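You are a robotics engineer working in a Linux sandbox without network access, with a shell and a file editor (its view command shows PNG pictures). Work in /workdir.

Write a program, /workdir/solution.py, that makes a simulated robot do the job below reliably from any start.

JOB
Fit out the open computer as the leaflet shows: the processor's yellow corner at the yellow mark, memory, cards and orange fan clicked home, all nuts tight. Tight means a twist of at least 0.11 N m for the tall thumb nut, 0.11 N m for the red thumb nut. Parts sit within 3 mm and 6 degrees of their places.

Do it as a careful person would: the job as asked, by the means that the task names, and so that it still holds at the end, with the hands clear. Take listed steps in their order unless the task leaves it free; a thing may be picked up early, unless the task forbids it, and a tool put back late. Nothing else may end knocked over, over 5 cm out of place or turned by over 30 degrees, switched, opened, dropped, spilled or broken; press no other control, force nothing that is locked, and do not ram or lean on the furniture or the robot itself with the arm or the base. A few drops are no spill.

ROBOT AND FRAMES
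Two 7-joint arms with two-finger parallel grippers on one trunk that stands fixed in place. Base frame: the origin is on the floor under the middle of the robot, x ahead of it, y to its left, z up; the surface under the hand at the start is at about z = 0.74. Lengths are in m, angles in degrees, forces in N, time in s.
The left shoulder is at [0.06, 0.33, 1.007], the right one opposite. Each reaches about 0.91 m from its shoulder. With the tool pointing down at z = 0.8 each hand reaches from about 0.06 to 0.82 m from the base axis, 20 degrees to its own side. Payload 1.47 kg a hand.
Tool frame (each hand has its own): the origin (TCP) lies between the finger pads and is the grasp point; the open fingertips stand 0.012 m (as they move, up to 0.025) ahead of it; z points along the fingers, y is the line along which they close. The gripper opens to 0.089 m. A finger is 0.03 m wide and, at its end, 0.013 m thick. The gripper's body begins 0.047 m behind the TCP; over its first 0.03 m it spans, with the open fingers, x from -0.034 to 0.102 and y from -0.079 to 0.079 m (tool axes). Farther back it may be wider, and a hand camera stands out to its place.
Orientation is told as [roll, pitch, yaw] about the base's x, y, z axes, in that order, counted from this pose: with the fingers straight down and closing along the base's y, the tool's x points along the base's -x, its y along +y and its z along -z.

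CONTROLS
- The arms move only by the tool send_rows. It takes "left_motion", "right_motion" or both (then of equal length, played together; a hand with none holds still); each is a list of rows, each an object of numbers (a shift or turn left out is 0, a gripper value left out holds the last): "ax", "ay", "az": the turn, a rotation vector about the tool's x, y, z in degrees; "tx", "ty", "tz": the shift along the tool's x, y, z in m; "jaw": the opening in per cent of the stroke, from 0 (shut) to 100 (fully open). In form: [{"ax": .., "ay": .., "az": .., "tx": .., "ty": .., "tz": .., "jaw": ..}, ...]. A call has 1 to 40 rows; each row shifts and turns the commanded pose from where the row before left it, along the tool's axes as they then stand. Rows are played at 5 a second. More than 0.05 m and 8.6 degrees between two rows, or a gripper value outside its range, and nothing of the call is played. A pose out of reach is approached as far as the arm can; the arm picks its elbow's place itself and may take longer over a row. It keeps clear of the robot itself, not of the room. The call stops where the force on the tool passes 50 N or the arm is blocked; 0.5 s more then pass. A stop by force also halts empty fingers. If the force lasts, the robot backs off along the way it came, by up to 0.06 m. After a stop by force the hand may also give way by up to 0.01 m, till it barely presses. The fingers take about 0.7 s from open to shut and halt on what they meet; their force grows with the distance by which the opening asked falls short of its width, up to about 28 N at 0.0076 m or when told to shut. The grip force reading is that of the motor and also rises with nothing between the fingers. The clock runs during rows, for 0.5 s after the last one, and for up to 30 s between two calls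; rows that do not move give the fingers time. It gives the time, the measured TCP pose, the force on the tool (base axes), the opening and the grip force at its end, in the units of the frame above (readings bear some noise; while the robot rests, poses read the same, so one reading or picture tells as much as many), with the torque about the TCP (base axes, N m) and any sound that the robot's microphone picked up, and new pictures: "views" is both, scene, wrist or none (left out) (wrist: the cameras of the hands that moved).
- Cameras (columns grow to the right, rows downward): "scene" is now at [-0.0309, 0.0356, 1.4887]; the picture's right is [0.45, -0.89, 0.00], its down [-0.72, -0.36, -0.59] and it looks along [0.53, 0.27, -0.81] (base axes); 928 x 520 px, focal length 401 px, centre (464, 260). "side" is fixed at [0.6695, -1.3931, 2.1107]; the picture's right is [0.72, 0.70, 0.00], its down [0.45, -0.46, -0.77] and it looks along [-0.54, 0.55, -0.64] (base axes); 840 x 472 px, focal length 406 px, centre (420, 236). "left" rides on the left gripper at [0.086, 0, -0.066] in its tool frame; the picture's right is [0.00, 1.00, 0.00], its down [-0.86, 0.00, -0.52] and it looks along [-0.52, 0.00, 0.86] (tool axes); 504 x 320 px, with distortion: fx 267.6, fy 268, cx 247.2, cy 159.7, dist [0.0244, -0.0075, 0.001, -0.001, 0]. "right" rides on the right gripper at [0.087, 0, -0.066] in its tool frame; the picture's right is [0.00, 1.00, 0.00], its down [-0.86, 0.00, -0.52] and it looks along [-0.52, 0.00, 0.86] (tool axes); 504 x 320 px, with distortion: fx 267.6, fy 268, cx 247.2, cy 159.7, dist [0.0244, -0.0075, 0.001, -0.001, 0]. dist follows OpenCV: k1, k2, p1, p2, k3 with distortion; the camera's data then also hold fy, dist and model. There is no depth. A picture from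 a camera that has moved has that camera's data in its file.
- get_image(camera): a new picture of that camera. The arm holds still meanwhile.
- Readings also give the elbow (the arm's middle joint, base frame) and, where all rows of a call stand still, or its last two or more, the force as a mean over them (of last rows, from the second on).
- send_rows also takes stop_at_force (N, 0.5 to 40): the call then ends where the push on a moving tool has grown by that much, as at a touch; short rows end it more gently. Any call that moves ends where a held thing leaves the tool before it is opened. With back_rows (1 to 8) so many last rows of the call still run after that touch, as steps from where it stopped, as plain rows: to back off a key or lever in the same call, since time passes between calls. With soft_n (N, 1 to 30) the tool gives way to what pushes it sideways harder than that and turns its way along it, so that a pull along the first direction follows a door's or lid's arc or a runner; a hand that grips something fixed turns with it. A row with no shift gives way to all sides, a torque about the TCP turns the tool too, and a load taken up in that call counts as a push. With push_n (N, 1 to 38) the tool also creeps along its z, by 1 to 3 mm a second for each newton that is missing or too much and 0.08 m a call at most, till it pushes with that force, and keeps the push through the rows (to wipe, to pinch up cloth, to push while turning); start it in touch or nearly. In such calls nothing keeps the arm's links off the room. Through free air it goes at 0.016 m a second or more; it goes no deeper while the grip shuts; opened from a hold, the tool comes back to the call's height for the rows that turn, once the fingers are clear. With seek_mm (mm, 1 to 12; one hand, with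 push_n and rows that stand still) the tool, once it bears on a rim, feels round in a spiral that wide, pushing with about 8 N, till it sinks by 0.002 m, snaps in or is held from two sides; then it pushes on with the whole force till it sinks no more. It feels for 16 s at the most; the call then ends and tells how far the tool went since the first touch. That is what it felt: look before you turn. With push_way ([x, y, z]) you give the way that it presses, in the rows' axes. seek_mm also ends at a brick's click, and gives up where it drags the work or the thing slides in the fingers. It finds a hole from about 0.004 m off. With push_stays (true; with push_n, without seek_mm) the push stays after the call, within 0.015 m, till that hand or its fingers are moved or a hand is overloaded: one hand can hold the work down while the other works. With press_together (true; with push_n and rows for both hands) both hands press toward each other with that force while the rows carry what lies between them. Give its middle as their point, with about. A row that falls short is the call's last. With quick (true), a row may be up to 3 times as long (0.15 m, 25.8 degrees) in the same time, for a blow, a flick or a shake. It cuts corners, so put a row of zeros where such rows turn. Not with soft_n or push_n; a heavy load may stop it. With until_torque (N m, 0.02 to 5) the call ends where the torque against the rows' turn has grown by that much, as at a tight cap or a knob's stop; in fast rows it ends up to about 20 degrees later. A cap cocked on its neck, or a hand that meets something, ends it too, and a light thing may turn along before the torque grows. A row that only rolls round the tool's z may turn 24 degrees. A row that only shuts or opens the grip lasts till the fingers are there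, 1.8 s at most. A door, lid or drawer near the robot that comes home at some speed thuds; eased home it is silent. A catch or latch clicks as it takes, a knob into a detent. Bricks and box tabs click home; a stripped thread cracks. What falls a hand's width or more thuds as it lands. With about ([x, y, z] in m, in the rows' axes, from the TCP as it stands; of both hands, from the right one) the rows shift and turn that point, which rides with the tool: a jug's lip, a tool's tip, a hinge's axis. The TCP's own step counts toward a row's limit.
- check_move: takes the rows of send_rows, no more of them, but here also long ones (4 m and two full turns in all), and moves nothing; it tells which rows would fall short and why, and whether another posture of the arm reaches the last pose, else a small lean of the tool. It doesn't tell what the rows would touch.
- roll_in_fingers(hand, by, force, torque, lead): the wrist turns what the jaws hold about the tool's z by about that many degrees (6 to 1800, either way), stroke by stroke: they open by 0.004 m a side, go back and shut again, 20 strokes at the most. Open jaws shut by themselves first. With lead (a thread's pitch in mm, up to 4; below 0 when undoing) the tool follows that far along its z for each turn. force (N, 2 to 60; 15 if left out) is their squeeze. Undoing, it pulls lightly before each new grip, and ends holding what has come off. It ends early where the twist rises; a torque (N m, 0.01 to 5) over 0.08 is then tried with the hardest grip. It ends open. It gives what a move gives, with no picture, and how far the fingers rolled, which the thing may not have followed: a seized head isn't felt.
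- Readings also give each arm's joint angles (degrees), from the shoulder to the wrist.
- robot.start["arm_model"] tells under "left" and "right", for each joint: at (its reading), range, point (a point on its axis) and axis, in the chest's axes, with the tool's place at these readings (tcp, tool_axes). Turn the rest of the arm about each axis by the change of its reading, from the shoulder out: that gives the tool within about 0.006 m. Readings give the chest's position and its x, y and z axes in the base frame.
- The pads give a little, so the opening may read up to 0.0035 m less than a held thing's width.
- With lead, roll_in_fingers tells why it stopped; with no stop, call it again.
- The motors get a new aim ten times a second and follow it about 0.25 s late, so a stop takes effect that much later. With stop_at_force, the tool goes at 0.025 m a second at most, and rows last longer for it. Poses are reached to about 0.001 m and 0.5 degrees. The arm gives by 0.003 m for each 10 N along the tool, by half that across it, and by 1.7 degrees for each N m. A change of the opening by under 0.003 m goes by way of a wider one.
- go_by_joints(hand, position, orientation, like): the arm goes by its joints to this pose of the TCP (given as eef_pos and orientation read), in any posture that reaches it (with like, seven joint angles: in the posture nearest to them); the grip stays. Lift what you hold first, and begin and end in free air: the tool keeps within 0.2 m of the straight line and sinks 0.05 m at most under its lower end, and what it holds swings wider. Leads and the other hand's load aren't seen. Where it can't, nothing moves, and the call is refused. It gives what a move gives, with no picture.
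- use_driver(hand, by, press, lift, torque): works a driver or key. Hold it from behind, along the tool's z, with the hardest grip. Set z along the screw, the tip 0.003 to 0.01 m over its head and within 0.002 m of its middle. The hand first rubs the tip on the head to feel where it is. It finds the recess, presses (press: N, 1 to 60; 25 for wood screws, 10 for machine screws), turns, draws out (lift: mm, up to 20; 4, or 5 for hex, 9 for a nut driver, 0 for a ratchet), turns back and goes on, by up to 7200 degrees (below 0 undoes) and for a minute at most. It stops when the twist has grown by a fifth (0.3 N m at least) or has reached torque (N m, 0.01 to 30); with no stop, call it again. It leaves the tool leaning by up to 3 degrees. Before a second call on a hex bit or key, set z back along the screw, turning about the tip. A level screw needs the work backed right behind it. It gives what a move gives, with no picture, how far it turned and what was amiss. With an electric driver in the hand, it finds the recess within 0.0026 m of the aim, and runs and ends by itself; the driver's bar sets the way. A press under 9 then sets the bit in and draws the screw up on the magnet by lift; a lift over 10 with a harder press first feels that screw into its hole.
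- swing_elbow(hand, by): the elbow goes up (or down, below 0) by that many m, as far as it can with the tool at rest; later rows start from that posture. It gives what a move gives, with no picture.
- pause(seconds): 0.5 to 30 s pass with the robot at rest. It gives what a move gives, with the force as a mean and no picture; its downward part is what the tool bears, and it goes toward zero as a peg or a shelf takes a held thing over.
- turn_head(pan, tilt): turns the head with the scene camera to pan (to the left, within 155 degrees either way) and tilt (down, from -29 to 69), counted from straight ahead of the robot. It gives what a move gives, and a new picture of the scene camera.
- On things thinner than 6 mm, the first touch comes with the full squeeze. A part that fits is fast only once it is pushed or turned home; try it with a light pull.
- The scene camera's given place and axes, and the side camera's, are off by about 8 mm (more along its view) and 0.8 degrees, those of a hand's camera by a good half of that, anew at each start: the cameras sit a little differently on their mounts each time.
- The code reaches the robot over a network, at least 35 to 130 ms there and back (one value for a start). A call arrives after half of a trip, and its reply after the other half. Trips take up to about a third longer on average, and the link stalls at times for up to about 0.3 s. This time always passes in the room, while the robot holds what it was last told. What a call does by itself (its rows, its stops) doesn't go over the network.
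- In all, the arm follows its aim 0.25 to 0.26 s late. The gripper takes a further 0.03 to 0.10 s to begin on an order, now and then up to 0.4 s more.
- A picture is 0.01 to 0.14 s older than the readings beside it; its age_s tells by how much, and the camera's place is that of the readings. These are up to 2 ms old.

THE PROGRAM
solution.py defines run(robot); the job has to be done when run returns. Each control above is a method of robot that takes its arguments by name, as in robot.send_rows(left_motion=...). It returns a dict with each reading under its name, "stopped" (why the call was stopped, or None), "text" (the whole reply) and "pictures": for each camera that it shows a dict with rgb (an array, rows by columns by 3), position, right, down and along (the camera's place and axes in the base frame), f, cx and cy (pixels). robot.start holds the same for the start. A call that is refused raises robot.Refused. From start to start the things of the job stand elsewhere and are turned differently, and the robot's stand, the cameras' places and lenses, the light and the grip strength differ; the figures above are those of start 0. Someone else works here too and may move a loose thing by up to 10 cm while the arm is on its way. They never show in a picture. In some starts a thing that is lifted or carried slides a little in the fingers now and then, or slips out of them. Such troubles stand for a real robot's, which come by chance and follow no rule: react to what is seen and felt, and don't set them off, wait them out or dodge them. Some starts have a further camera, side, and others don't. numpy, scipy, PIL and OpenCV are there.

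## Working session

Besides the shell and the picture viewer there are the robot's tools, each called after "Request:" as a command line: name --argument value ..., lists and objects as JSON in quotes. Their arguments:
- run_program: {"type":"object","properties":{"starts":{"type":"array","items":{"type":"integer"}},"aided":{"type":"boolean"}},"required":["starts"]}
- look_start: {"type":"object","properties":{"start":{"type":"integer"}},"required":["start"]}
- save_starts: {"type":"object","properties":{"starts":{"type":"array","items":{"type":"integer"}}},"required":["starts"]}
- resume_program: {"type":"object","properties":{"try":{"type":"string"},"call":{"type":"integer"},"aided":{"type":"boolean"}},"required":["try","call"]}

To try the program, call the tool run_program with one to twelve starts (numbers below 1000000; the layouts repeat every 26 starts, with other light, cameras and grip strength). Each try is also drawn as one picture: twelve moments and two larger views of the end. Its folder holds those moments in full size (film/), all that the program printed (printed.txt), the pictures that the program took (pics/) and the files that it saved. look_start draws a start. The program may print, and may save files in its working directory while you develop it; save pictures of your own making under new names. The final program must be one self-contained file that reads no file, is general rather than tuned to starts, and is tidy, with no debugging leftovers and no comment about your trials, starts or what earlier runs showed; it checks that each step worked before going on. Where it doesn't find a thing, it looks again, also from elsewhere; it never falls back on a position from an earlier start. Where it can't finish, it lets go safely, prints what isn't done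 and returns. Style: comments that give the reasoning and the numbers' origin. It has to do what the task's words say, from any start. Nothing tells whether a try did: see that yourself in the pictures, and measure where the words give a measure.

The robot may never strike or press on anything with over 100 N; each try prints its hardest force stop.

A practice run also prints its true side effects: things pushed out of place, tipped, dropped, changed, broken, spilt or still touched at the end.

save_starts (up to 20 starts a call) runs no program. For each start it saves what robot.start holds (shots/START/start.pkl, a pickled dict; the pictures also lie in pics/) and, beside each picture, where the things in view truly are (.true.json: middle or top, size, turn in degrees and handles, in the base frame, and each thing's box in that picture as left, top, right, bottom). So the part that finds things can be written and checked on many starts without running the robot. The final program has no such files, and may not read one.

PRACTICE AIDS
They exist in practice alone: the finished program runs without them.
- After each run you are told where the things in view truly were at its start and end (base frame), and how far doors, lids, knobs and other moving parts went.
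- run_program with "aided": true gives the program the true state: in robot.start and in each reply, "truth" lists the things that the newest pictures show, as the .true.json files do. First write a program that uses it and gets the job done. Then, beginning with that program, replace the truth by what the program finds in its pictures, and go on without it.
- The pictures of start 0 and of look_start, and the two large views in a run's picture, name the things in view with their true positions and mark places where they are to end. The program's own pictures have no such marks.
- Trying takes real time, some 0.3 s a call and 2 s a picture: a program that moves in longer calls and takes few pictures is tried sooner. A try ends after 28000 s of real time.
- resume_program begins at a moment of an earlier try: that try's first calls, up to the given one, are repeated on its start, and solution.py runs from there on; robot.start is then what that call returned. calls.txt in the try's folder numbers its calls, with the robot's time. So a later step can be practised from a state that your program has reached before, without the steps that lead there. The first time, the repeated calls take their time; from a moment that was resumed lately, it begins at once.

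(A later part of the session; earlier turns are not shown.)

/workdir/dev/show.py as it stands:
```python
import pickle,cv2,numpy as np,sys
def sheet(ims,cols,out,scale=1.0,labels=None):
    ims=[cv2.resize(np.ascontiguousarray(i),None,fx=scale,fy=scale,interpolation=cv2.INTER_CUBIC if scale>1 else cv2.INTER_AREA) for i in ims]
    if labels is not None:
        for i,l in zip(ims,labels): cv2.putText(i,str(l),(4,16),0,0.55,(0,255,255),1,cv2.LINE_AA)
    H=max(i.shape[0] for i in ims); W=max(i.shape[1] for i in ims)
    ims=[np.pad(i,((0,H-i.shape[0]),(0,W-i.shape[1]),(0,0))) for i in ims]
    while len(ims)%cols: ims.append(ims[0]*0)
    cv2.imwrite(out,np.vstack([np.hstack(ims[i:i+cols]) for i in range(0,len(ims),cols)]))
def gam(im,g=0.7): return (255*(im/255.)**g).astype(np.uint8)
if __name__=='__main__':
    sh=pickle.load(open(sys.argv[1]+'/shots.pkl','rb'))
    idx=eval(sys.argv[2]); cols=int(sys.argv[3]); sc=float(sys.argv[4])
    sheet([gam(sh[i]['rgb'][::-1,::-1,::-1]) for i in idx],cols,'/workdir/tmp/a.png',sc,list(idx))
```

```bash
cd /workdir && cat src/70_plan.py dev/fake.py
```

```text
# ------------------------------------------------------------------- planning
# Costs are in points; one point is about as bad as 30 degrees of lean or a gap of only 2 mm.
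PUT_DOWN, HAND_OVER, OTHER_HAND, FAILED = 6, 12, 1, 3
FLOOR = box(ANY, FAR, FAR, (0, TABLE))


def gaps(tools, width, fixed):
    """The room for a gripper that comes and goes open along its axis, and shut straight up.

    Moves are guarded, so the last 3 mm along the fingers need not be free.
    """
    tools = tools @ pose(-3 * Z)
    return np.minimum(clearance(gripper(width + 6), tools, fixed, -150 * tools[:, :3, 2], 8),
                      clearance(gripper(width), tools, fixed, 150 * Z, 8))


def ease(parts, grips, fixed, hands=(), lean=58):
    """The cost of taking or leaving a part at these poses by these grips: for each hand, or for any."""
    tools = parts @ grips['T']
    shape, widths = tools.shape[:-2], np.broadcast_to(grips['width'], tools.shape[:-2]).ravel()
    lever = norm((tools @ pose(15 * Z) - parts)[..., :2, 3]).ravel()
    tools = tools.reshape(-1, 4, 4)
    tilt = angle(tools[:, :3, 2], -Z)
    cost = np.where(tilt < lean + 7, (tilt / 30) ** 2 + lever / 25, np.inf)
    reach = [np.maximum(hand.arm.excess(tools)[0], hand.arm.excess(shifted(tools, 35 * Z))[0]) < 0 for hand in hands]
    for width in np.unique(widths):
        some = np.flatnonzero(np.isfinite(cost) & (widths == width) & (np.any(reach, 0) if hands else True))
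        gap = gaps(tools[some], width, fixed)
        cost[some] += np.where(gap < -0.5, np.inf, np.interp(gap, (0, 2, 6), (4, 1, 0)))
    costs = np.where(reach, cost, np.inf) if hands else cost[None]
    for hand, cost in zip(hands, costs):
        some = np.flatnonzero(np.isfinite(cost))
        if len(some):
            T = tools[some]
            ends = [hand.arm.within_reach(end) for end in (shifted(T, 120 * Z), T @ pose(-150 * Z))]
            cost[some] += hand.arm.course(T, *ends)[1].min(1)
    return costs.reshape(-1, *shape)


def apart(grip, grips):
    """The cost of a second hand taking the part by each of the grips while the first has it by `grip`."""
    gap = np.full(len(grips), -1.0)
    for width in np.unique(grips['width']):
        some = np.flatnonzero((grips['width'] == width) & (angle(grips['T'][:, :3, 2], grip['T'][:3, 2]) > 55))
        gap[some] = clearance(gripper(width + 9), grips['T'][some], gripper(grip['width'] + 7).at(grip['T']), enough=8)
    return np.where(gap < 1, np.inf, np.interp(gap, (1, 3, 8), (4, 1.5, 0)))


def grip_of(hand):
    """The grip by which the hand has its load now."""
    return np.array([(inverse(hand.load.T), hand.held, 0, False)], GRIP)


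class Plan:
    """What it costs to get a part to its home from each grip of each hand, by value iteration.

    From a grip, the part can be put in, put down on the table to be gripped anew, or handed over.
    """

    def __init__(self, bench, model, home):
        self.bench, self.model, self.kind, self.home = bench, model, KINDS[model], home
        self.grips, self.pairs = self.kind.grips, None
        self.inserts, self.rests = self.insert_costs(self.grips).min(1), self.rest_costs(self.grips)
        self.iterate()

    def insert_costs(self, grips):
        """By hand, by the turn in which the part goes in, and by grip."""
        bench = self.bench
        fixed = bench.obstacles(*(t for t in bench.known if t.model.loose and t.seat is None and t.model is self.model))
        homes = shifted(bench.case.T @ self.home @ self.kind.turns, self.kind.fall * Z)
        return ease(homes[:, None], grips, fixed, bench.hands, self.kind.lean)

    def rest_costs(self, grips):
        """By the side on which the part lies on a bare table, and by grip."""
        return ease(shifted(self.kind.rests, Z)[:, None], grips, FLOOR)[0]

    def iterate(self):
        fresh = self.grips['cost'] + np.array([[0], [OTHER_HAND]])
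        self.onward = fresh + self.inserts  # for each hand that has just taken each grip
        for _ in range(3):
            self.regrip = PUT_DOWN + (self.rests + self.onward.min(0)).min(1, keepdims=True)
            value = np.minimum(self.inserts, (self.rests + self.regrip).min(0))
            if self.pairs is not None:
                value = np.minimum(value, HAND_OVER + (self.pairs + self.onward[::-1, None]).min(2))
            self.onward = fresh + value

    def allow_handover(self):
        """The table of all pairs of grips takes seconds, so it is only made when it is needed."""
        if self.pairs is None:
            self.pairs = np.array([apart(grip, self.grips) for grip in self.grips], np.float32)
            self.iterate()

    def doubts(self, thing):
        """Extra cost for each hand's grips that are like ones which have failed on this thing."""
        cost = np.zeros(self.onward.shape)
        for hand, grip in thing.failed:
            unlike = norm((self.grips['T'] - grip['T'])[:, :3].reshape(-1, 12) * np.tile([1, 1, 1, 0.03], 3))
            cost[self.bench.hands.index(hand)] += FAILED * np.exp(-(unlike / 0.4) ** 2)
        return cost

    def pick(self, thing, *without, aside=False):
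        """The cheapest cost, hand and grip to take the thing: to go home, or only to be put `aside`."""
        bench = self.bench
        onward = self.doubts(thing) + (self.grips['cost'] + self.rests.min(0) if aside else self.onward)
        some = np.flatnonzero(np.isfinite(onward.min(0)))
        cost = np.full(onward.shape, np.inf)
        cost[:, some] = onward[:, some] + ease(thing.T, self.grips[some], bench.obstacles(thing, *without), bench.hands)
        h, g = np.unravel_index(cost.argmin(), cost.shape)
        return cost[h, g], bench.hands[h], self.grips[g]

    def spot(self, hand, aside=False):
        """The cost and pose of the best place on the table to put the hand's load down."""
        bench, grip, thing = self.bench, grip_of(hand), hand.load
        costs = self.rest_costs(grip)[:, 0] + (0 if aside else self.regrip[:, 0])
        best = np.inf, None
        fixed = bench.obstacles()
        grid = floor_grid(bench.x + (50, -50), bench.y + (50, -50), 25).reshape(-1, 3) * (1, 1, 0)
        for r in np.argsort(costs)[:3]:
            if costs[r] >= best[0] - 2:
                break
            parts = (pose(grid)[:, None] @ spin(Z, range(0, 360, 30)) @ self.kind.rests[r]).reshape(-1, 4, 4)
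            parts = parts[hand.arm.excess(parts @ grip['T'])[0] < -5]
            parts = parts[RANDOM.permutation(len(parts))[:2500]]
            corners = apply(parts, self.model.corners)[..., :2]
            edge = np.minimum(corners - (bench.x[0], bench.y[0]), (bench.x[1], bench.y[1]) - corners).min((1, 2))
            room = clearance(self.model.solids, parts, fixed[fixed.corners()[..., 2].max(1) > TABLE + 1], 100 * Z, 60)
            cost = (np.interp(room, (10, 25, 60), (99, 1.5, 0)) + np.interp(edge, (15, 25, 80), (99, 1.5, 0))
                    + norm((parts - hand.tool)[:, :2, 3]) / 600)
            # The next grip must be within reach there too; this is judged roughly for all, exactly for a few.
            onward = self.doubts(thing) + self.onward
            some = np.argsort(self.rests[r] + onward.min(0))[:40]
            tools = parts[:, None] @ self.grips['T'][some]
            rough = np.min([np.where(h.arm.excess(tools)[0] < -5, (self.rests[r] + o)[some], 50).min(1)
                            for h, o in zip(bench.hands, onward)], 0)
            few = np.argsort(cost + rough)[:500]
            cost = cost[few] + ease(shifted(parts[few], Z), grip, fixed, [hand])[0]
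            few, cost = (a[np.argsort(cost + rough[few])[:30]] for a in (few, cost))
            again = ease(parts[few, None], self.grips[some], fixed, bench.hands) + onward[:, None, some]
            cost += np.minimum(again.min((0, 2)), 30 if aside else np.inf) + PUT_DOWN
            if len(few) and cost.min() < min(best[0], 90):
                best = cost.min(), parts[few[cost.argmin()]]
        return best

    def meeting(self, giver):
        """The cost of handing the load over, the pose of the part for it, and the taker's grip.

        The tools point at each other across the robot's y axis, over the table and not high above it.
        """
        bench, held, taker = self.bench, grip_of(giver)[0], self.bench.other(giver)
        costs = HAND_OVER + apart(held, self.grips) + (self.onward + self.doubts(giver.load))[bench.hands.index(taker)]
        fixed = Solids.join([CLUTTER, bench.obstacles()])
        spots = pose([(max(bench.x[0] + 130, 440), y, HIGH + z) for y in (20, 120) for z in (70, 130)])
        turns = (spots[:, None, None] @ spin(Z, (0, 30, -30))[:, None] @ spin(Y, range(0, 360, 30))).reshape(-1, 4, 4)
        best = np.inf, None, None
        for g in np.argsort(costs)[:12]:
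            if costs[g] >= best[0] - 1.5:
                break
            grip = self.grips[g]
            across = unit(grip['T'][:3, 2] - held['T'][:3, 2]) * (1 if giver is bench.left else -1)
            parts = turns @ inverse(frame(unit(np.cross(across, (0.36, 0.48, 0.8))), across))
            cost, arms = costs[g] + (parts[:, 2, 3] - HIGH) / 200, []
            for hand, G in ((giver, held), (taker, grip)):
                tools = parts @ G['T']
                joints, strain = hand.arm.course(tools, tools @ pose(-APART * Z))
                cost += strain.min(1) + (1 + tools[:, 2, 2]) + 99 * (hand.arm.excess(tools)[0] > 0)
                cost += 99 * (clearance(gripper(G['width']), tools, fixed, -APART * tools[:, :3, 2]) < 12)
                arms.append([(hand.arm, q) for q in joints[range(len(parts)), strain.argmin(1)]])
            for k in np.argsort(cost)[:10]:
                one, two = (arm.solids(q) for arm, q in (a[k] for a in arms))
                if cost[k] < min(best[0], 90) and clearance(one, np.eye(4), two)[0] > 20:
                    best = cost[k], parts[k], grip
        return best
"""kinematic dry run of the worker on saved worlds (no vision)"""
import sys; sys.path.insert(0,'/workdir/dev')
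from off import *
import traceback
START=pickle.load(open('/workdir/shots/0/start.pkl','rb')); START['arm_model']=pickle.load(open('/workdir/dev/arm0.pkl','rb'))
class Fake:
    class Refused(Exception): pass
    start=START
    def __init__(s): s.t=0; s.grip=0; s.cmd={}; s.q={}; s.w={}; s.gos=0
    def reply(s,h,text=''):
        T=s.cmd[h]
        return {h+'_eef_pos':T[:3,3]/1000,h+'_orientation':Rotation.from_matrix((T@DOWN)[:3,:3]).as_euler('xyz',degrees=True),h+'_width':s.w.get(h,89)/1000,h+'_joint angles':s.q[h],'stopped':None,'text':text}
    def go_by_joints(s,hand,position,orientation,like):
        s.t+=np.abs(np.array(like)-s.hands[hand].joints).max()/55+1; s.gos+=1
        s.cmd[hand]=tool_pose(np.array(position)*1e3,orientation); s.q[hand]=np.array(like); return s.reply(hand)
    def send_rows(s,left_motion=None,right_motion=None,**kw):
        h='left' if left_motion else 'right'; H=s.hands[h]; T=s.cmd.get(h,H.tool); s.q.setdefault(h,H.joints); rows=left_motion or right_motion
        assert len(rows)<=40
        for r in rows:
            t=np.array([r.get(k,0) for k in('tx','ty','tz')])*1e3; a=np.array([r.get(k,0) for k in('ax','ay','az')])
            assert norm(t)<50 and norm(a)<8.6,(t,a)
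            T=T@pose(t,a); s.t+=max(0.2,norm(t)/25*('stop_at_force' in kw))
            if 'jaw' in r: s.w[h]=r['jaw']*.89 or s.grip; s.t+=0.5
        s.t+=0.7; s.cmd[h]=T; q,st=H.arm.postures(T[None]); k=np.abs(q[0]-s.q[h])[:,:6].sum(1).argmin()
        if H.arm.excess(T)[0]>4 or (np.abs(q[0,k]-s.q[h]).max()>100 and 'push_n' not in kw): print('   !! rows',h,s.q[h].round(),q[0,k].round(),H.arm.excess(T)[0].round())
        s.q[h]=q[0,k]; return s.reply(h,'snap' if kw.get('push_n',0)>10 else '')
    def roll_in_fingers(s,hand,**kw): s.t+=56; return s.reply(hand,'rose to the torque')
def world(st):
    d=pickle.load(open(f'/workdir/tmp/w{st}.pkl','rb')); c=d['table']
    return Thing(Model('table',[box(CLOTH,*np.array([c.min(0),c.max(0)]).T)],1),np.eye(4)),[(MODELS[w[0]],w[1]) for w in d['W']]
def dry(st,only=None,verbose=False):
    r=Fake(); w=Worker(r); b=w.bench; r.hands={h.name:h for h in b.hands}; e=w.eyes; out=[]
    def survey():
        table,W=world(st); b.set_table(table)
        for m,T in W:
            t=next((t for t in b.things if t.model is m and t.T is None),None)
            if t and T is not None: t.T=T; freedom(t); t.T=upright(t); t.sure=True
    def look(h): r.t+=1.5
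    def inspect(h,t):
        if t.T is None: raise Mishap('missing')
        e.look_at(h,[t.T[:3,3]],230); t.sure=True
    e.survey=survey; e.look=look; e.locate=lambda *a:None; e.inspect=inspect
    def wrap(name,f):
        g=getattr(w,name)
        def h(*a):
            out.append(f(*a))
            if verbose: print(out[-1],round(time.process_time()-t0,1))
            return g(*a)
        setattr(w,name,h)
    tilt=lambda T:f'{angle(T[:3,2],-Z):.0f}'.replace('0','',1) if angle(T[:3,2],-Z)<0.5 else f'{angle(T[:3,2],-Z):.0f}'
    def tk(h,t,g): r.grip=g['width']; return ('>' if t.hand else ' '+t.model.name.split()[0][:4]+':')+h.name[0].upper()+tilt(b.place(t)@g['T'])
    wrap('take',tk); wrap('put_down',lambda h,p:'v'+tilt(p@inverse(h.load.T))); wrap('insert',lambda h,p:'i'+tilt(b.case.T@p@inverse(h.load.T)))
    sol.print=lambda s:out.append('['+s+']') if 'in place' not in s else None
    t0=time.process_time()
    fp=w.fit_part
    def fit_part(m,home):
        n=len(out)
        try: return fp(m,home)
        except Mishap as e:
            out[n+3:]=[f' FAIL({m.name}) ']
            for h in b.hands:
                if h.load: h.let_go()
            t=next(t for t in b.things if t.model is m and t.seat is None); t.seat=home; b.carry_seated(); return t
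    w.fit_part=fit_part
    try: w.work()
    except Mishap as m: out.append(f'FAIL {m}')
    except Exception: traceback.print_exc()
    print(st,f'cpu {time.process_time()-t0:.0f} t {r.t:.0f} go {r.gos}',''.join(out)[:700],flush=True)
    return w
if __name__=='__main__':
    for st in sys.argv[1:]: dry(int(st))
```

```bash
cd /workdir && cat src/80_work.py
```

```text
# -------------------------------------------------------------------- working
NEAR = 45  # the last look at a part is taken this far back from the grip
TOUCH = 4  # N; the least push that the noise of the force reading does not fake
TIGHT = 0.16  # N m; the task asks for 0.11
PITCH = 0.8  # mm a turn, for both kinds of nut


class Worker:
    """Takes the parts home, one step of the leaflet after the other."""

    def __init__(self, robot):
        self.bench = Bench(robot)
        self.eyes = Eyes(self.bench)

    def opening(self, tool, width, thing):
        """As wide as the things round about allow, for the gripper at this pose."""
        fixed = self.bench.obstacles(thing)
        room = {spare: gaps(tool[None], width + 2 * spare - 6, fixed)[0] for spare in (8, 6, 4.5, 3)}
        return width + 2 * max(room, key=lambda spare: min(room[spare], 3, room[3] - 0.2))

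    def close_in(self, hand, thing, grip):
        """Bring the open fingers round the thing, with two looks on the way; returns whether they touched."""
        bench, views = self.bench, []
        goal = planned = bench.place(thing) @ grip['T']
        hand.jaw(grip['width'] + 9 if thing.hand else self.opening(goal, grip['width'], thing))
        gate = goal @ pose(-APART * Z) if thing.hand else bench.gate(hand, goal @ pose(-(NEAR + 20) * Z), -goal[:3, 2])
        bench.travel(hand, gate, goal, alone=not thing.hand)
        for _ in range(2):
            views.append(self.eyes.look(hand))
            self.eyes.locate(thing, views)
            goal = bench.place(thing) @ grip['T']
            if norm((goal - planned)[:3, 3]) > 8 or norm(turn_of(inverse(goal) @ planned)) > 8:
                thing.sure = False
                raise Mishap(f'the {thing.model.name} stands otherwise than it did')
            near = goal @ pose(-NEAR * Z)
            if norm((near - hand.aim)[:3, 3]) > 1.2 and hand.slide(near, TOUCH):
                thing.sure = False
                raise Mishap(f'the hand met something on its way to the {thing.model.name}')
        feel = grip['thin'] and not thing.hand
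        touched = hand.slide(goal @ pose(5 * feel * Z), TOUCH, step=2.5)
        if touched and (inverse(goal) @ hand.tool)[2, 3] < -4.5:
            thing.sure = False
            raise Mishap(f'the fingers met something before they were round the {thing.model.name}')
        return touched

    def take(self, hand, thing, grip):
        """Grip a thing that lies somewhere or that the other hand holds, and see how it sits in the fingers."""
        bench, giver = self.bench, thing.hand
        thing.failed.append((hand, grip))
        touched = self.close_in(hand, thing, grip)
        opening = hand.width
        if touched and grip['thin']:  # the tips stay down on what bears the part while they shut
            hand.send([{}, {}, {'jaw': 0}, {}, {}, {}, {}], **hand.pushing(3, hand.aim[:3, 2]))
        else:
            hand.jaw(0)
        # The pads give by up to 3.5 mm, and on the processor they end on its lid, which is 5 mm narrower.
        if not -3.5 - 3.5 * (thing.model is PROCESSOR) < hand.width - grip['width'] < 3:
            thing.sure = False
            hand.jaw(opening)
            raise Mishap(f'the fingers did not shut on the {thing.model.name} as they should')
        T = inverse(grip['T'])
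        T = shifted(T, (inverse(hand.tool) @ bench.place(thing) - T)[:3, 3] * (1, 0, 1))
        if giver:
            giver.load = None
        hand.hold(thing, T)
        if giver:
            giver.jaw(giver.width + 7)
        bench.rise(giver or hand)
        self.eyes.locate(thing, [self.eyes.look(hand)])
        thing.failed.pop()

    def release(self, hand):
        """Let go and back off; returns the thing and a view of it."""
        thing = hand.let_go()
        hand.jaw(self.opening(hand.tool, hand.width, thing))
        thing.sure = False
        if hand.slide(hand.aim @ pose(-NEAR * Z), 8, step=5):
            raise Mishap(f'the fingers caught on something as they left the {thing.model.name}')
        return thing, self.eyes.look(hand)

    def put_down(self, hand, part):
        bench, thing = self.bench, hand.load
        goal = part @ inverse(thing.T)
        bench.travel(hand, bench.gate(hand, goal, Z), goal)
        self.eyes.locate(thing, [self.eyes.look(hand)])
        goal = part @ inverse(thing.T)
        if hand.slide(shifted(goal, 14 * Z), TOUCH) or hand.slide(shifted(goal, -4 * Z), TOUCH, 1.5) and hand.tool[2, 3] > goal[2, 3] + 7:
            raise Mishap(f'the {thing.model.name} met something on its way down')
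        thing, view = self.release(hand)
        thing.T = at_rest(thing)
        bench.rise(hand)
        self.eyes.locate(thing, [view, self.eyes.look(hand)])
        thing.sure = True

    def insert(self, hand, home):
        """Put the load into its place, given in the case's frame."""
        bench, thing = self.bench, hand.load
        kind, views = KINDS[thing.model], []
        if kind.round:  # a nut is turned back first, so that the wrist has room to start it
            joints, strain = hand.arm.postures((bench.case.T @ home @ inverse(thing.T))[None])
            home = home @ spin(Z, hand.arm.roll_sign * joints[0, strain.argmin(), 6] + 120)

        def goal(height):
            return shifted(bench.case.T @ home @ inverse(thing.T), height * Z)

        def seated():
            height = (hand.tool - goal(0))[2, 3]
            return hand.heard('snap') if kind.clicks else height < (kind.depth + 2.5 if kind.round else kind.fall + 4)

        bench.travel(hand, bench.gate(hand, goal(kind.depth + 25), Z), goal(0))
        for height in (12, 6):
            views.append(self.eyes.look(hand))
            self.eyes.locate(thing, views[-1:])
            self.eyes.locate(bench.case, views, DRIFT)
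            if hand.slide(goal(kind.depth + height), TOUCH):
                raise Mishap(f'the {thing.model.name} met something above its place')
        hand.slide(goal(-1.5), TOUCH, step=1 + kind.depth / 25)
        if not (kind.clicks and seated()):
            hand.send([{}] * 8, soft_n=2, **hand.pushing(kind.push))
        if not seated():
            hand.send([{}] * 3, seek_mm=4, **hand.pushing(kind.push))
        if not seated():
            raise Mishap(f'the {thing.model.name} did not go in')
        if kind.round:
            self.start_nut(hand)
        thing, view = self.release(hand)
        bench.rise(hand)
        views = [view, self.eyes.look(hand)]
        self.eyes.locate(bench.case, views, DRIFT)
        thing.T = bench.case.T @ home @ pose((kind.depth - 1) * kind.round * Z)
        self.eyes.locate(thing, views, SEATED)
        thing.sure = self.is_home(thing, home)

    def start_nut(self, hand):
        """Give the nut its first turns without letting go; a light pull then shows whether it has caught."""
        nut = hand.load
        path = hand.aim @ nut.T @ spin(Z, np.linspace(0, -240, 31)[1:]) @ inverse(nut.T)
        hand.follow(path, **hand.pushing(3))
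        height = hand.tool[2, 3]
        hand.send([{}] * 6, **hand.pushing(3, Z))
        if hand.tool[2, 3] > height + 3.5:
            raise Mishap(f'the {nut.model.name} did not catch its thread')

    def screw(self, nut, turns=12):
        """Run a started nut down by so many turns, or until it is tight; returns whether it is."""
        bench, hand = self.bench, self.bench.left
        grips = KINDS[nut.model].grips
        grips = grips[grips['T'][:, 2, 2] < -0.999]
        nut.T = levelled(nut)
        grip = grips[np.abs(hand.arm.postures(nut.T @ grips['T'])[0][:, 0, 6]).argmin()]
        self.close_in(hand, nut, grip)
        for _ in range(int(turns / 2.5)):
            hand.call('roll_in_fingers', hand=hand.name, by=900, force=20, torque=TIGHT, lead=PITCH)
            if hand.heard('hold nothing'):
                raise Mishap(f'the {nut.model.name} is not between the fingers')
            if tight := hand.heard('rose to the torque'):
                break
            # The tool drifts by a mm or two in each call: back onto the nut's axis, as it is now rolled.
            nut.T = shifted(nut.T, -2.5 * PITCH * Z)
            goal = frame(-Z, unit(hand.tool[:3, 1] * (1, 1, 0)), (nut.T @ grip['T'])[:3, 3])
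            hand.go(goal, hand.joints)
        bench.rise(hand)
        self.eyes.locate(nut, [self.eyes.look(hand)], np.array([0.3, 0.3, 2, 0.1, 0.1, 0.1]))
        nut.seat = inverse(bench.case.T) @ nut.T
        return tight

    def miss(self, thing, home):
        """How far a part is from its place, in mm (case axes) and in degrees."""
        kind = KINDS[thing.model]
        errors = inverse(self.bench.case.T @ home @ kind.turns) @ thing.T
        turn = angle(errors[0, :3, 2], Z) if kind.round else norm(turn_of(errors)).min()
        return (inverse(self.bench.case.T) @ thing.T - home)[:3, 3], turn

    def is_home(self, thing, home):
        """The task allows 3 mm and 6 degrees; the processor must lie flat, or the heat sink will not."""
        shift, turn = self.miss(thing, home)
        if KINDS[thing.model].round:
            return norm(shift[:2]) < 2.5 and -3 < shift[2] < 8 and turn < 8
        return norm(shift) < 2.5 and turn < 5 and (thing.model is not PROCESSOR or turn < 3 and shift[2] < 1.3)

    def press(self, hand, thing, home):
        """With shut fingertips, press a part that is nearly home down and toward its place."""
        bench, kind = self.bench, KINDS[thing.model]
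        top = thing.T @ pose(apply(inverse(np.eye(4)), thing.model.skin)[thing.model.normal[:, 2] > 0.9].mean(0))
        tools = shifted(spin(Z, range(0, 360, 30)) @ DOWN, top[:3, 3] + fingertip(0) * Z)
        grips = np.array([(T, 0, 0, False) for T in inverse(thing.T) @ tools], GRIP)
        goal = tools[ease(thing.T, grips, bench.obstacles(thing), [hand])[0].argmin()]
        hand.jaw(0)
        bench.travel(hand, bench.gate(hand, goal, Z), goal)
        thing.sure = False
        hand.slide(shifted(goal, 12 * Z), TOUCH)
        hand.slide(shifted(goal, -3 * Z), TOUCH, 1.5)
        toward = -bench.case.T[:3, :2] @ self.miss(thing, home)[0][:2]
        hand.follow(shifted(np.tile(hand.aim, (8, 1, 1)), np.outer(np.linspace(0, 1, 8), toward + unit(toward))), **hand.pushing(kind.push))
        bench.rise(hand)

    def carry_on(self, hand, plan):
        """Do the cheapest thing with the part in the hand."""
        bench, thing = self.bench, hand.load
        if thing.model is not plan.model or thing is self.in_the_way:
            cost, part = Plan(bench, thing.model, dict(STEPS)[thing.model]).spot(hand, aside=True)
            self.in_the_way = None
        else:
            inserts = plan.insert_costs(grip_of(hand))[bench.hands.index(hand), :, 0]
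            cost, part = plan.spot(hand) if inserts.min() > plan.regrip.min() else (np.inf, None)
            if min(inserts.min(), cost) > HAND_OVER + 4:
                plan.allow_handover()
                price, meeting, grip = plan.meeting(hand)
                if price < min(inserts.min(), cost):
                    goal = meeting @ inverse(thing.T)
                    bench.travel(hand, goal, goal @ pose(-APART * Z))
                    return self.take(bench.other(hand), thing, grip)
                cost, part = plan.spot(hand)
            if inserts.min() < cost:
                return self.insert(hand, plan.home @ plan.kind.turns[inserts.argmin()])
        if part is None:
            cost, part = plan.spot(hand, aside=True)
        if part is None:
            raise Mishap(f'there is no place to put the {thing.model.name}')
        self.put_down(hand, part)

    def fetch(self, plan):
        """Take the part of the planned kind that is easiest to get, or else what lies in its way."""
        bench = self.bench
        things = [t for t in bench.things if t.model is plan.model and t.seat is None]
        found = [t for t in things if t.T is not None]
        if not found:
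            return self.eyes.inspect(bench.left, things[0])
        picks = [(*plan.pick(t), t) for t in found]
        if min(pick[0] for pick in picks) > HAND_OVER + 6:
            plan.allow_handover()
            picks = [(*plan.pick(t), t) for t in found]
        cost, hand, grip, thing = min(picks, key=lambda pick: pick[0] + 20 * len(self.lying_on(pick[3])))
        if not thing.sure:
            return self.eyes.inspect(bench.left, thing)
        others = self.lying_on(thing)
        if not others and cost > 2 * HAND_OVER + 8:
            loose = [t for t in bench.known if t.model.loose and t.seat is None and t is not thing]
            others = [t for t in loose if norm((t.T - thing.T)[:3, 3]) < 220 and plan.pick(thing, t)[0] < cost - 12]
        for other in others:
            if not other.sure:
                return self.eyes.inspect(bench.left, other)
            price, helper, hold = Plan(bench, other.model, dict(STEPS)[other.model]).pick(other, aside=True)
            if np.isfinite(price):
                self.in_the_way = other
                return self.take(helper, other, hold)
        if not np.isfinite(cost):
            thing.sure = False
            raise Mishap(f'there is no way to grip the {thing.model.name}')
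        self.take(hand, thing, grip)

    def lying_on(self, thing):
        """The loose things that it would carry along if it were lifted."""
        return [t for t in self.bench.known if t.model.loose and t.seat is None and t is not thing and clearance(
            thing.model.solids, shifted(thing.T, 5 * Z), t.model.solids.at(t.T), 100 * Z)[0] < -2.5]

    def recover(self):
        """Get both hands up; a load that will not come along is left where it is."""
        for hand in sorted(self.bench.hands, key=lambda h: h.load is not None):
            try:
                self.bench.rise(hand)
            except Mishap:
                if hand.load:
                    hand.let_go().sure = False
                    hand.jaw(hand.width + 6)
                hand.slide(self.bench.gate(hand, hand.aim, Z), 25)

    def fit_part(self, model, home):
        """Look, plan, act and check until a part of this model is in that place; returns the part."""
        bench, pressed, self.in_the_way = self.bench, 0, None
        plan = Plan(bench, model, home)
        for _ in range(30):
            try:
                holder = next((hand for hand in bench.hands if hand.load), None)
                there = next((t for t in bench.known if t.model is model and t.seat is None and not t.hand
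                              and norm(self.miss(t, home)[0]) < 9 and self.miss(t, home)[1] < 15), None)
                if not bench.case.sure:
                    self.eyes.inspect(holder or bench.left, bench.case)
                    bench.carry_seated()
                elif holder:
                    self.carry_on(holder, plan)
                elif there and not there.sure:
                    self.eyes.inspect(bench.left, there)
                elif there and self.is_home(there, home):
                    there.seat = inverse(bench.case.T) @ there.T
                    return there
                elif there and pressed < 2 and not plan.kind.round:
                    pressed += 1
                    self.press(bench.left, there, home)
                else:
                    pressed = 0
                    self.fetch(plan)
            except Mishap as mishap:
                print(f'{model.name}: {mishap}')
                self.recover()
        raise Mishap(f'the {model.name} could not be put in')

    def tighten(self, nut, turns=12):
        for _ in range(4):
            try:
                if self.screw(nut, turns) or turns < 12:
                    return
            except Mishap as mishap:
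                print(f'{nut.model.name}: {mishap}')
                self.recover()
        raise Mishap(f'a {nut.model.name} is not tight')

    def work(self):
        self.eyes.survey()
        nuts = []
        for model, home in STEPS:
            thing = self.fit_part(model, home)
            # One nut alone would tilt what it holds: the first of a pair stops short of tight,
            # and both are tried again once the second is down.
            if KINDS[model].round and not nuts:
                self.tighten(thing, 5)
                nuts = [thing]
            elif KINDS[model].round:
                for nut in (thing, nuts.pop(), thing):
                    self.tighten(nut)
            print(f'{model.name}: in place')


def run(robot):
    worker = Worker(robot)
    try:
        worker.work()
    except Mishap as mishap:
        print(f'Not finished: {mishap}.')
```

```bash
cd /workdir && cat dev/off.py dev/sub.py dev/build.sh tmp/d.py && cat dev/rec.py | head -70
```

```text
"""offline helpers: load recorded shots as Views"""
import sys,pickle,time; sys.path.insert(0,'/workdir/dev')
import os; os.system('/workdir/dev/build.sh')
from sol import *
import sol
from show import sheet,gam
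np.set_printoptions(precision=2,suppress=True,linewidth=160)
def tool_of(p,o):
    T=pose(np.array(p)*1e3); T[:3,:3]=Rotation.from_euler('xyz',o,degrees=True).as_matrix()@np.diag([-1.,1,-1]); return T
def cam_of(p):
    M=np.array([p['right'],p['down'],p['along']]).T; U,S,V=np.linalg.svd(M); T=pose(np.array(p['position'])*1e3); T[:3,:3]=U@V; return T
def load(run):
    sh=pickle.load(open(f'/workdir/runs/{run}/shots.pkl','rb')); views=[]; mounts={}
    for p in sh:
        l=p.get('last'); h=p['hand']
        if l: tools={k:tool_of(l[k+'_eef_pos'],l[k+'_orientation']) for k in('left','right')}; w={k:l[k+'_width']*1e3 for k in tools}
        else: tools={h:tool_of(p['tcp'],p['ori'])}; w={h:p['width']*1e3}
        if h not in mounts: mounts[h]=inverse(tools[h])@cam_of(p)
        g=[]
        for k in tools:
            g+=[fingers(w[k]).at(tools[k]),PALM.at(tools[k])]+([CAMERA.at(tools[k])] if k!=h else [])
        g=Solids.join(g); g.half=g.half+1
        v=View(p,h,tools,g,mounts[h]); v.tag=p['tag']; v.truth=p['truth'] or []; v.raw=p; views.append(v)
    return views,mounts
MODELS={m.name:m for m in vars(sol).values() if isinstance(m,Model)}
def truth_list(views):
    out=[]
    for v in views:
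        for t in v.truth:
            if not any(o['name']==t['name'] and np.linalg.norm(np.subtract(o['centre'],t['centre']))<0.006 for o in out): out.append(t)
    return out
def from_truth(t):
    n=t['name']; c=np.array(t['centre'])*1e3
    if n=='open computer case': return Thing(CASE,pose((c[0],c[1],740),Z*t['yaw']))
    if n not in MODELS: return None
    return Thing(MODELS[n],pose(c,Z*(t['yaw']+(90 if n=='clamp bar' else 0))))
def overlay(view,things,show=None,scale=2,crop=None,edges=True):
    im=cv2.resize(gam(view.rgb[...,::-1]),None,fx=scale,fy=scale,interpolation=cv2.INTER_CUBIC)
    things=[t for t in things if t.T is not None]
    solids,owner=view.scene(things)
    if edges:
        W,H=view.size*scale
        x0,y0,x1,y1=(0,0,W,H) if crop is None else np.array(crop)*scale
        g=np.stack(np.meshgrid(np.arange(x0,x1),np.arange(y0,y1)),-1); px=((g+0.5)/scale-0.5).reshape(-1,2)
        idx=np.concatenate([cast(view.rays(px[i:i+20000]),solids)[1] for i in range(0,len(px),20000)]).reshape(g.shape[:2])
        e=np.zeros(idx.shape,bool); e[:-1]|=idx[1:]!=idx[:-1]; e[:,:-1]|=idx[:,1:]!=idx[:,:-1]
        e&=(g.sum(-1)//2)%2==0
        im=im[y0:y1,x0:x1].copy(); im[e]=(255,0,255)
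    elif crop is not None:
        x0,y0,x1,y1=np.array(crop)*scale; im=im[y0:y1,x0:x1]
    return np.ascontiguousarray(im[::-1,::-1])
def crop_of(view,thing,pad=12):
    px=view.project(apply(inverse(view.camera)@thing.place(view.tools),thing.model.corners))
    lo=np.clip(px.min(0)-pad,0,view.size-2).astype(int); hi=np.clip(px.max(0)+pad,lo+2,view.size).astype(int)
    return (*lo,*hi)
def prep(st,run='016'):
    views,mounts=load(f'{run}_start{st}')
    for h in mounts:
        vs=[v for v in views if v.hand==h]; g=balance(vs[:3])
        for v in vs: v.gain=g.copy()
    return views,mounts
STS=(0,1,2,4,5,7,10,12,15,17,18,21)
def refine(model,data,rounds=3,reach=3,sig=1.5,refit=None,minw=3):
    """data: list of (thing, views, others); moves the faces of the model's solids"""
    S=model.solids; n=len(S); tot=np.zeros((n,6)); T0=S.T.copy(); h0=S.half.copy()
    for it in range(rounds):
        H=np.zeros((n,6,6)); g=np.zeros((n,6))
        for thing,views,others in data:
            for v in views:
                known=[thing]+[t for t in others if t is not thing and t.T is not None]
                solids,owner=v.scene(known); pts,nr,pa=outline(v,thing,solids,owner)
                if not len(pts): continue
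                T=inverse(v.camera)@thing.place(v.tools); p=apply(T,pts)
                miss,clear=find_edges(v,v.project(p),nr,pa,reach); w=clear/(1+(2*miss/reach)**2)**2
                pull=nr*v.focal/p[:,2:]; pull=np.column_stack([pull,-np.sum(pull*p[:,:2],1)/p[:,2]])@T[:3,:3]
                loc=apply(inverse(S.T),pts)/S.half[:,None]
                for k in range(n):
                    l=loc[k]; pl=pull@S.T[k,:3,:3]; J=np.zeros((len(l),6)); ins=np.abs(l).max(1)<1+1e-5
                    if S.kind[k]==ROD:
                        on=ins&(np.abs(norm(l[:,:2])-1)<1e-5); J[:,0]=pl[:,0]; J[:,1]=pl[:,1]; J[:,2]=(pl[:,:2]*l[:,:2]).sum(1)
                        J[:,4]=pl[:,2]*(l[:,2]<-1+1e-5); J[:,5]=pl[:,2]*(l[:,2]>1-1e-5)
                    else:
                        on=ins&((np.abs(l)>1-1e-5).sum(1)>=(2 if S.kind[k]==BOX else 1))
                        J[:,0::2]=pl*(1-l)/2; J[:,1::2]=pl*(1+l)/2
                    H[k]+=J[on].T@(J[on]*w[on,None]); g[k]+=J[on].T@(w*miss)[on]
        lam=np.maximum(minw,np.einsum('nii->n',H)*0.004)[:,None]
        tot+=np.linalg.solve(H+np.eye(6)*lam[:,None],(g-tot*lam)[...,None])[...,0]
        for k in range(n):
            d=tot[k]
            if S.kind[k]==ROD: c=np.array([d[0],d[1],(d[4]+d[5])/2]); h=np.array([d[2],d[2],(d[5]-d[4])/2])
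            else: c=(d[0::2]+d[1::2])/2; h=(d[1::2]-d[0::2])/2
            S.T[k]=T0[k]@pose(c); S.half[k]=np.maximum(h0[k]+h,0.05)
        model.__init__(model.name,[S],len(model.skin)); S=model.solids
        if refit: refit()
    names='ANY CLOTH GREEN BLUE RED YELLOW ORANGE WOOD BLACK DARK METAL WHITE TEAL GOLD'.split()
    old=Solids(T0,h0,S.kind,S.paint).corners(); new=S.corners()
    for k in range(n):
        if np.trace(H[k])<20: continue
        print(f'{model.name[:8]:8} {k:2} {names[S.paint[k]//2]:6}','BRW'[S.kind[k]],' '.join(f'({new[k,:,a].min():.1f},{new[k,:,a].max():.1f})' for a in range(3)),' d',' '.join(f'{x:+.1f}' for a in range(3) for x in (new[k,:,a].min()-old[k,:,a].min(),new[k,:,a].max()-old[k,:,a].max())),int(np.trace(H[k])))
def calibrated(st):
    views,mounts=prep(st); L=truth_list(views); T=[from_truth(t) for t in L]
    for t,l in zip(T,L): t.truth=l
    case=[t for t in T if t.model is CASE][0]
    cv=[v for v in views if v.hand=='left' and v.tag in('high','case')]
    fit([case],cv,T,[LEVEL],reaches=(16,12,8,5),calibrate=True)
    fit([case],cv,T,[LEVEL],reaches=(4,3,2),shaky=True,calibrate=True)
    return views,mounts,T,case,cv
ORDER=[RACK,PEG_BOARD,LEAFLET,GRAPHICS,TOP_FAN,BAR,SUPPLY,CASE_FAN,CASE_FAN,DISK,DISK,DISK,MEMORY,MEMORY,SINK,NETWORK,TALL_NUT,TALL_NUT,RED_NUT,RED_NUT,PROCESSOR]
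def versus(t,L):
    n='open computer case' if t.model is CASE else t.model.name
    c=[l for l in L if l['name']==n]
    tilt=angle(t.T[:3,2],Z); yaw=np.degrees(np.arctan2(t.T[1,0],t.T[0,0]))
    if not c: return f'at {t.T[:3,3]} yaw {yaw:.1f} tilt {tilt:.0f}'
    l=min(c,key=lambda l:norm(np.array(l['centre'])*1e3-t.T[:3,3]))
    return f"d {t.T[:3,3]-np.array(l['centre'])*1e3} yaw {yaw:.0f}/{l['yaw']:.0f} tilt {tilt:.0f}/{l['tilt']}"
def survey(st,order=ORDER,verbose=True):
    views,mounts=prep(st); L=truth_list(views); lv=[v for v in views if v.hand=='left']
    t0=time.process_time()
    table=find_table(lv); c=table.model.corners; x,y=np.array([c.min(0),c.max(0)]).T[:2]
    if verbose: print('start',st,'table',x,y)
    W=[table]
    hv=[v for v in lv if v.tag in('high','case')]
    case,g,m=search(CASE,[Canvas(v,W) for v in hv[:3]],W,x,y); W.append(case)
    fit([case],hv,W,[LEVEL],reaches=(16,12,8,5),calibrate=True)
    fit([case],hv,W,[LEVEL],reaches=(4,3,2),shaky=True,calibrate=True)
    if verbose: print('case',round(g,2),round(m,2),versus(case,L),round(time.process_time()-t0,1))
    C=[Canvas(v,W) for v in lv if v.tag!='case']; res=[]
    for model in order:
        t0=time.process_time()
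        seeds=[(r.T@spin(Z,[0,180]))[:,None]@RACK_SLOTS[model] for r in W if r.model is RACK and model in RACK_SLOTS]
        t,g,m=search(model,C,W,x,y,seeds); W.append(t); res.append((t,g,m,clearance(model.solids,t.T,solids_of(W[:-1]))[0]))
        for c in C: c.paint(t,True)
        if verbose: print(f'{model.name:15} {g:.2f} {m:.2f}',versus(t,L),round(time.process_time()-t0,1))
    return views,W,L,res
def seeded(st):
    """world from the truth where upright, else by search"""
    views,mounts,T,case,cv=calibrated(st); lv=[v for v in views if v.hand=='left']
    table=find_table(lv); c=table.model.corners; x,y=np.array([c.min(0),c.max(0)]).T[:2]
    case.T=at_rest(case); fit([case],cv,T,[LEVEL],reaches=(4,3,2),shaky=True,calibrate=True)
    W=[table,case]+[t for t in T if t is not case and t.truth['tilt']==0 and t.model not in(PROCESSOR,)]
    C=[Canvas(v,W) for v in lv if v.tag!='case']; todo=list(ORDER)
    for t in W[2:]: todo.remove(t.model)
    for model in todo:
        t,g,m=search(model,C,W,x,y); W.append(t)
        for c in C: c.paint(t,True)
    for t in W[2:]:
        if hasattr(t,'truth'): fit([t],facing(t,lv),W,[PIN],(4,3,2))
    joint(W,lv)
    return views,W
def is_level(t): return norm(apply(t.T,t.model.corners)-apply(at_rest(t),t.model.corners)).max()<0.3
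def joint(W,lv,reaches=(3,2)):
    fit(W[1:],lv,W,[PIN if is_level(t) or hasattr(t,'truth') else LOOSE for t in W[1:]],reaches=reaches,shaky=True,calibrate=True)
def save_world(st,views,W):
    pickle.dump(dict(mounts={v.hand:v.mount for v in views},tools=[v.tools for v in views],table=W[0].model.corners,W=[(t.model.name,t.T,getattr(t,'truth',None)) for t in W[1:]]),open(f'/workdir/tmp/w{st}.pkl','wb'))
def load_world(st):
    views,mounts=prep(st); d=pickle.load(open(f'/workdir/tmp/w{st}.pkl','rb'))
    for h in mounts: mounts[h][:]=d['mounts'][h]
    for v,t in zip(views,d['tools']): v.tools=t
    c=d['table']; W=[Thing(Model('table',[box(CLOTH,*np.array([c.min(0),c.max(0)]).T)],1),np.eye(4))]+[Thing(MODELS[n],T) for n,T,l in d['W']]
    for t,(n,T,l) in zip(W[1:],d['W']):
        if l: t.truth=l
    return views,W
PIN=LEVEL
def topmap(things,room=None,extra=(),s=0.55):
    """top view: up = +x, left = +y"""
    im=np.full((int(850*s),int(1250*s),3),255,np.uint8)
    px=lambda p:np.stack([(900-p[...,1])*s,(1050-p[...,0])*s],-1).astype(np.int32)
    col={CLOTH:(200,180,150),GREEN:(40,140,40),BLUE:(200,80,20),RED:(30,30,220),YELLOW:(0,220,240),ORANGE:(0,120,255),WOOD:(110,170,220),BLACK:(20,20,20),DARK:(80,80,80),METAL:(170,170,170),WHITE:(245,245,245),TEAL:(160,160,0),GOLD:(20,170,200),PRINT:(220,220,220),ANY:(255,0,255)}
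    S=Solids.join([t.model.solids.at(t.T) for t in things if t.T is not None and not t.hand]); C=S.corners()
    for k in np.argsort(C[...,2].max(1)): cv2.fillConvexPoly(im,cv2.convexHull(px(C[k])),col[S.paint[k]])
    for E in ([room] if room is not None else [])+list(extra):
        for c in E.corners(): cv2.polylines(im,[cv2.convexHull(px(np.clip(c,-1500,1500)))],True,(255,0,255))
    for y in(330,-330): cv2.circle(im,tuple(px(np.array([60.,y])).tolist()),int(711*s),(0,160,0))
    return im
def sub(f,*pairs):
    f='/workdir/'+f; s=open(f).read()
    for a,b in zip(pairs[::2],pairs[1::2]):
        assert a in s,(f,a); s=s.replace(a,b)
    open(f,'w').write(s)
#!/bin/bash
cd /workdir; python - <<'P'
import glob,os
t='dev/sol.%d'%os.getpid()
open(t,'w').write('\n\n'.join(open(f).read().strip('\n')+'\n' for f in sorted(glob.glob('src/*.py'))))
os.replace(t,'dev/sol.py')
P
import sys; sys.path.insert(0,'/workdir/dev')
from fake import *
r=Fake(); w=Worker(r); b=w.bench
table,W=world(7); b.set_table(table)
for m,T in W:
    t=next((t for t in b.things if t.model is m and t.T is None),None)
    if t: t.T=T; freedom(t); t.T=upright(t); t.sure=True
p=Plan(b,*STEPS[0]); t=[t for t in b.things if t.model is PROCESSOR][0]; print(t.T,b.x,b.y)
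g=p.grips
for i in range(0,len(g),1):
    if g['T'][i,2,2]<0 and abs(g['T'][i,0,1])>0.9: print(g['T'][i,:3,2],g['T'][i,:3,3],g['cost'][i].round(1),p.rests[:,i],p.inserts[:,i],p.onward[:,i],ease(t.T,g[i:i+1],b.obstacles(t),b.hands).ravel())
print('---')
c=ease(t.T,g,b.obstacles(t),b.hands); T=t.T@g['T']
for i in np.flatnonzero((g['T'][:,2,2]<0)&(b.right.arm.excess(T)[0]<10)): print(T[i,:3,2],T[i,:3,0],g['cost'][i].round(1),c[:,i],b.right.arm.excess(T[i])[0].round(),gaps(T[i:i+1],38,b.obstacles(t)),b.right.arm.postures(T[i:i+1])[1])
r.hands={h.name:h for h in b.hands}; w.eyes.look=lambda h:None; w.eyes.locate=lambda *a:None
cost,h,gr=p.pick(t); r.grip=38; w.take(h,t,gr); print(cost,p.rest_costs(grip_of(h)),p.regrip,p.spot(h))
cv2.imwrite('/workdir/tmp/a.png',topmap(b.things,b.room,[h.body().at(t.last if t.T is None else h.tool)],0.8))
import sys; sys.path.insert(0,'/workdir/dev')
from base0 import *
from kin0 import Arm
CAMP=np.array([0.0865,0,-0.066]); TILT=np.radians(31.1)
CAMR=np.array([[0,1,0],[-np.cos(TILT),0,-np.sin(TILT)],[-np.sin(TILT),0,np.cos(TILT)]]).T
LOG=open('log.txt','w') if os.path.exists('printed.txt') else sys.stdout
def log(*a): print(*a,file=LOG,flush=True)
class Rec(B):
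    def __init__(s,robot):
        super().__init__(robot); s.shots=[]; s.arm={h:Arm(robot.start['arm_model'][h]) for h in('left','right')}
        s.cmd={h:B.pose(s,h) for h in ('left','right')}
    def pose(s,h): return s.cmd[h]
    def rep(s,what,h,t0):
        p,R=B.pose(s,h); pc,Rc=s.cmd[h]
        log(what,h,np.round(pc,4),np.round(R2ori(Rc),1),'err',np.round((p-pc)*1e3,1),np.round(np.degrees(Rot.from_matrix(R@Rc.T).as_rotvec()),1),'F',s.last[h+'_force'],'w',s.last[h+'_width'],s.last['stopped'],'dt',round(s.last['time_s']-t0,1))
    def move(s,h,p,o,step=0.04,jaw=None,**kw):
        R=ori2R(o) if np.ndim(o)==1 else o; t0=s.last['time_s']
        rows=s.rows(h,np.array(p,float),R,step,jaw=jaw)
        for i in range(0,len(rows),40):
            s.last=s.r.send_rows(**{h+'_motion':rows[i:i+40]},**kw)
        s.cmd[h]=(np.array(p,float),R); s.rep('move',h,t0)
        return s.last
    def snap(s,h,tag=''):
        r=s.r.get_image(camera=h)
        p=dict(r['pictures'][h]); p['hand']=h; p['tcp']=s.last[h+'_eef_pos']; p['ori']=s.last[h+'_orientation']; p['truth']=r.get('truth'); p['tag']=tag; p['q']=s.last[h+'_joint angles']; p['width']=s.last[h+'_width']
        p['cmd']=s.cmd[h]; p['cmds']=dict(s.cmd); p['last']={k:v for k,v in s.last.items() if k not in('pictures','truth')}
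        s.shots.append(p)
    def save(s): pickle.dump(s.shots,open('shots.pkl','wb'))
    def best_q(s,h,p,R):
        a=s.arm[h]; q0=np.radians(s.last[h+'_joint angles']); best=None
        sg=-1 if h=='left' else 1
        az=np.arctan2(p[1]-a.pt[0][1],p[0]-a.pt[0][0])
        for j3 in (0,-0.6,0.6):
          for j7 in (-2.4,0,2.4):
            q,ok=a.ik(p,R,np.array([sg*az-j3*0.8,0.3,j3,1.6,0,1.2,j7]),40)
            if ok:
                c=np.abs(q-q0).max()*0.3+abs(q[2])+abs(q[4])*0.5+3*max(0,abs(q[6])-2.9)
                if best is None or c<best[0]: best=(c,q)
        return None if best is None else best[1]
    def goj(s,h,p,R):
        if np.ndim(R)==1: R=ori2R(R)
        p=np.array(p,float); q=s.best_q(h,p,R)
        if q is None: log('unreachable',p); return False
        t0=s.last['time_s']
        try: s.last=s.r.go_by_joints(hand=h,position=[float(x) for x in p],orientation=[float(x) for x in R2ori(R)],like=[float(x) for x in np.degrees(q)])
        except s.r.Refused as e: log('refused',p,R2ori(R),e); return False
        s.cmd[h]=(p,R); s.rep('goj',h,t0)
        return True
    def view(s,h,T,yaw,pitch,d,zmin=0.86,tag='',n=1):
        R=ori2R([0,pitch,yaw]); al=R@CAMR[:,2]+0.15*(-R@CAMR[:,1]); al/=np.linalg.norm(al)
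        while True:
            p=np.array(T)-al*d-R@CAMP
            if (p+R[:,2]*0.02)[2]>=zmin: break
            d+=0.005
        if s.best_q(h,p,R) is None: log('skip',p); return
        p0,Rc=s.pose(h)
        if Rot.from_matrix(Rc.T@R).magnitude()>0.6 or np.linalg.norm(p-p0)>0.09 and min(p[2],p0[2])<0.86:
            if p0[2]<0.93: s.move(h,[p0[0],p0[1],0.93],Rc)
            if not s.goj(h,[p[0],p[1],max(p[2],0.93)],R): return
        if np.linalg.norm(s.pose(h)[0]-p)>0.0001: s.move(h,p,R,stop_at_force=None) if False else s.move(h,p,R)
        for i in range(n): s.snap(h,tag)
def th(robot,name):
    return [t for t in robot.start['truth'] if t['name']==name]
```

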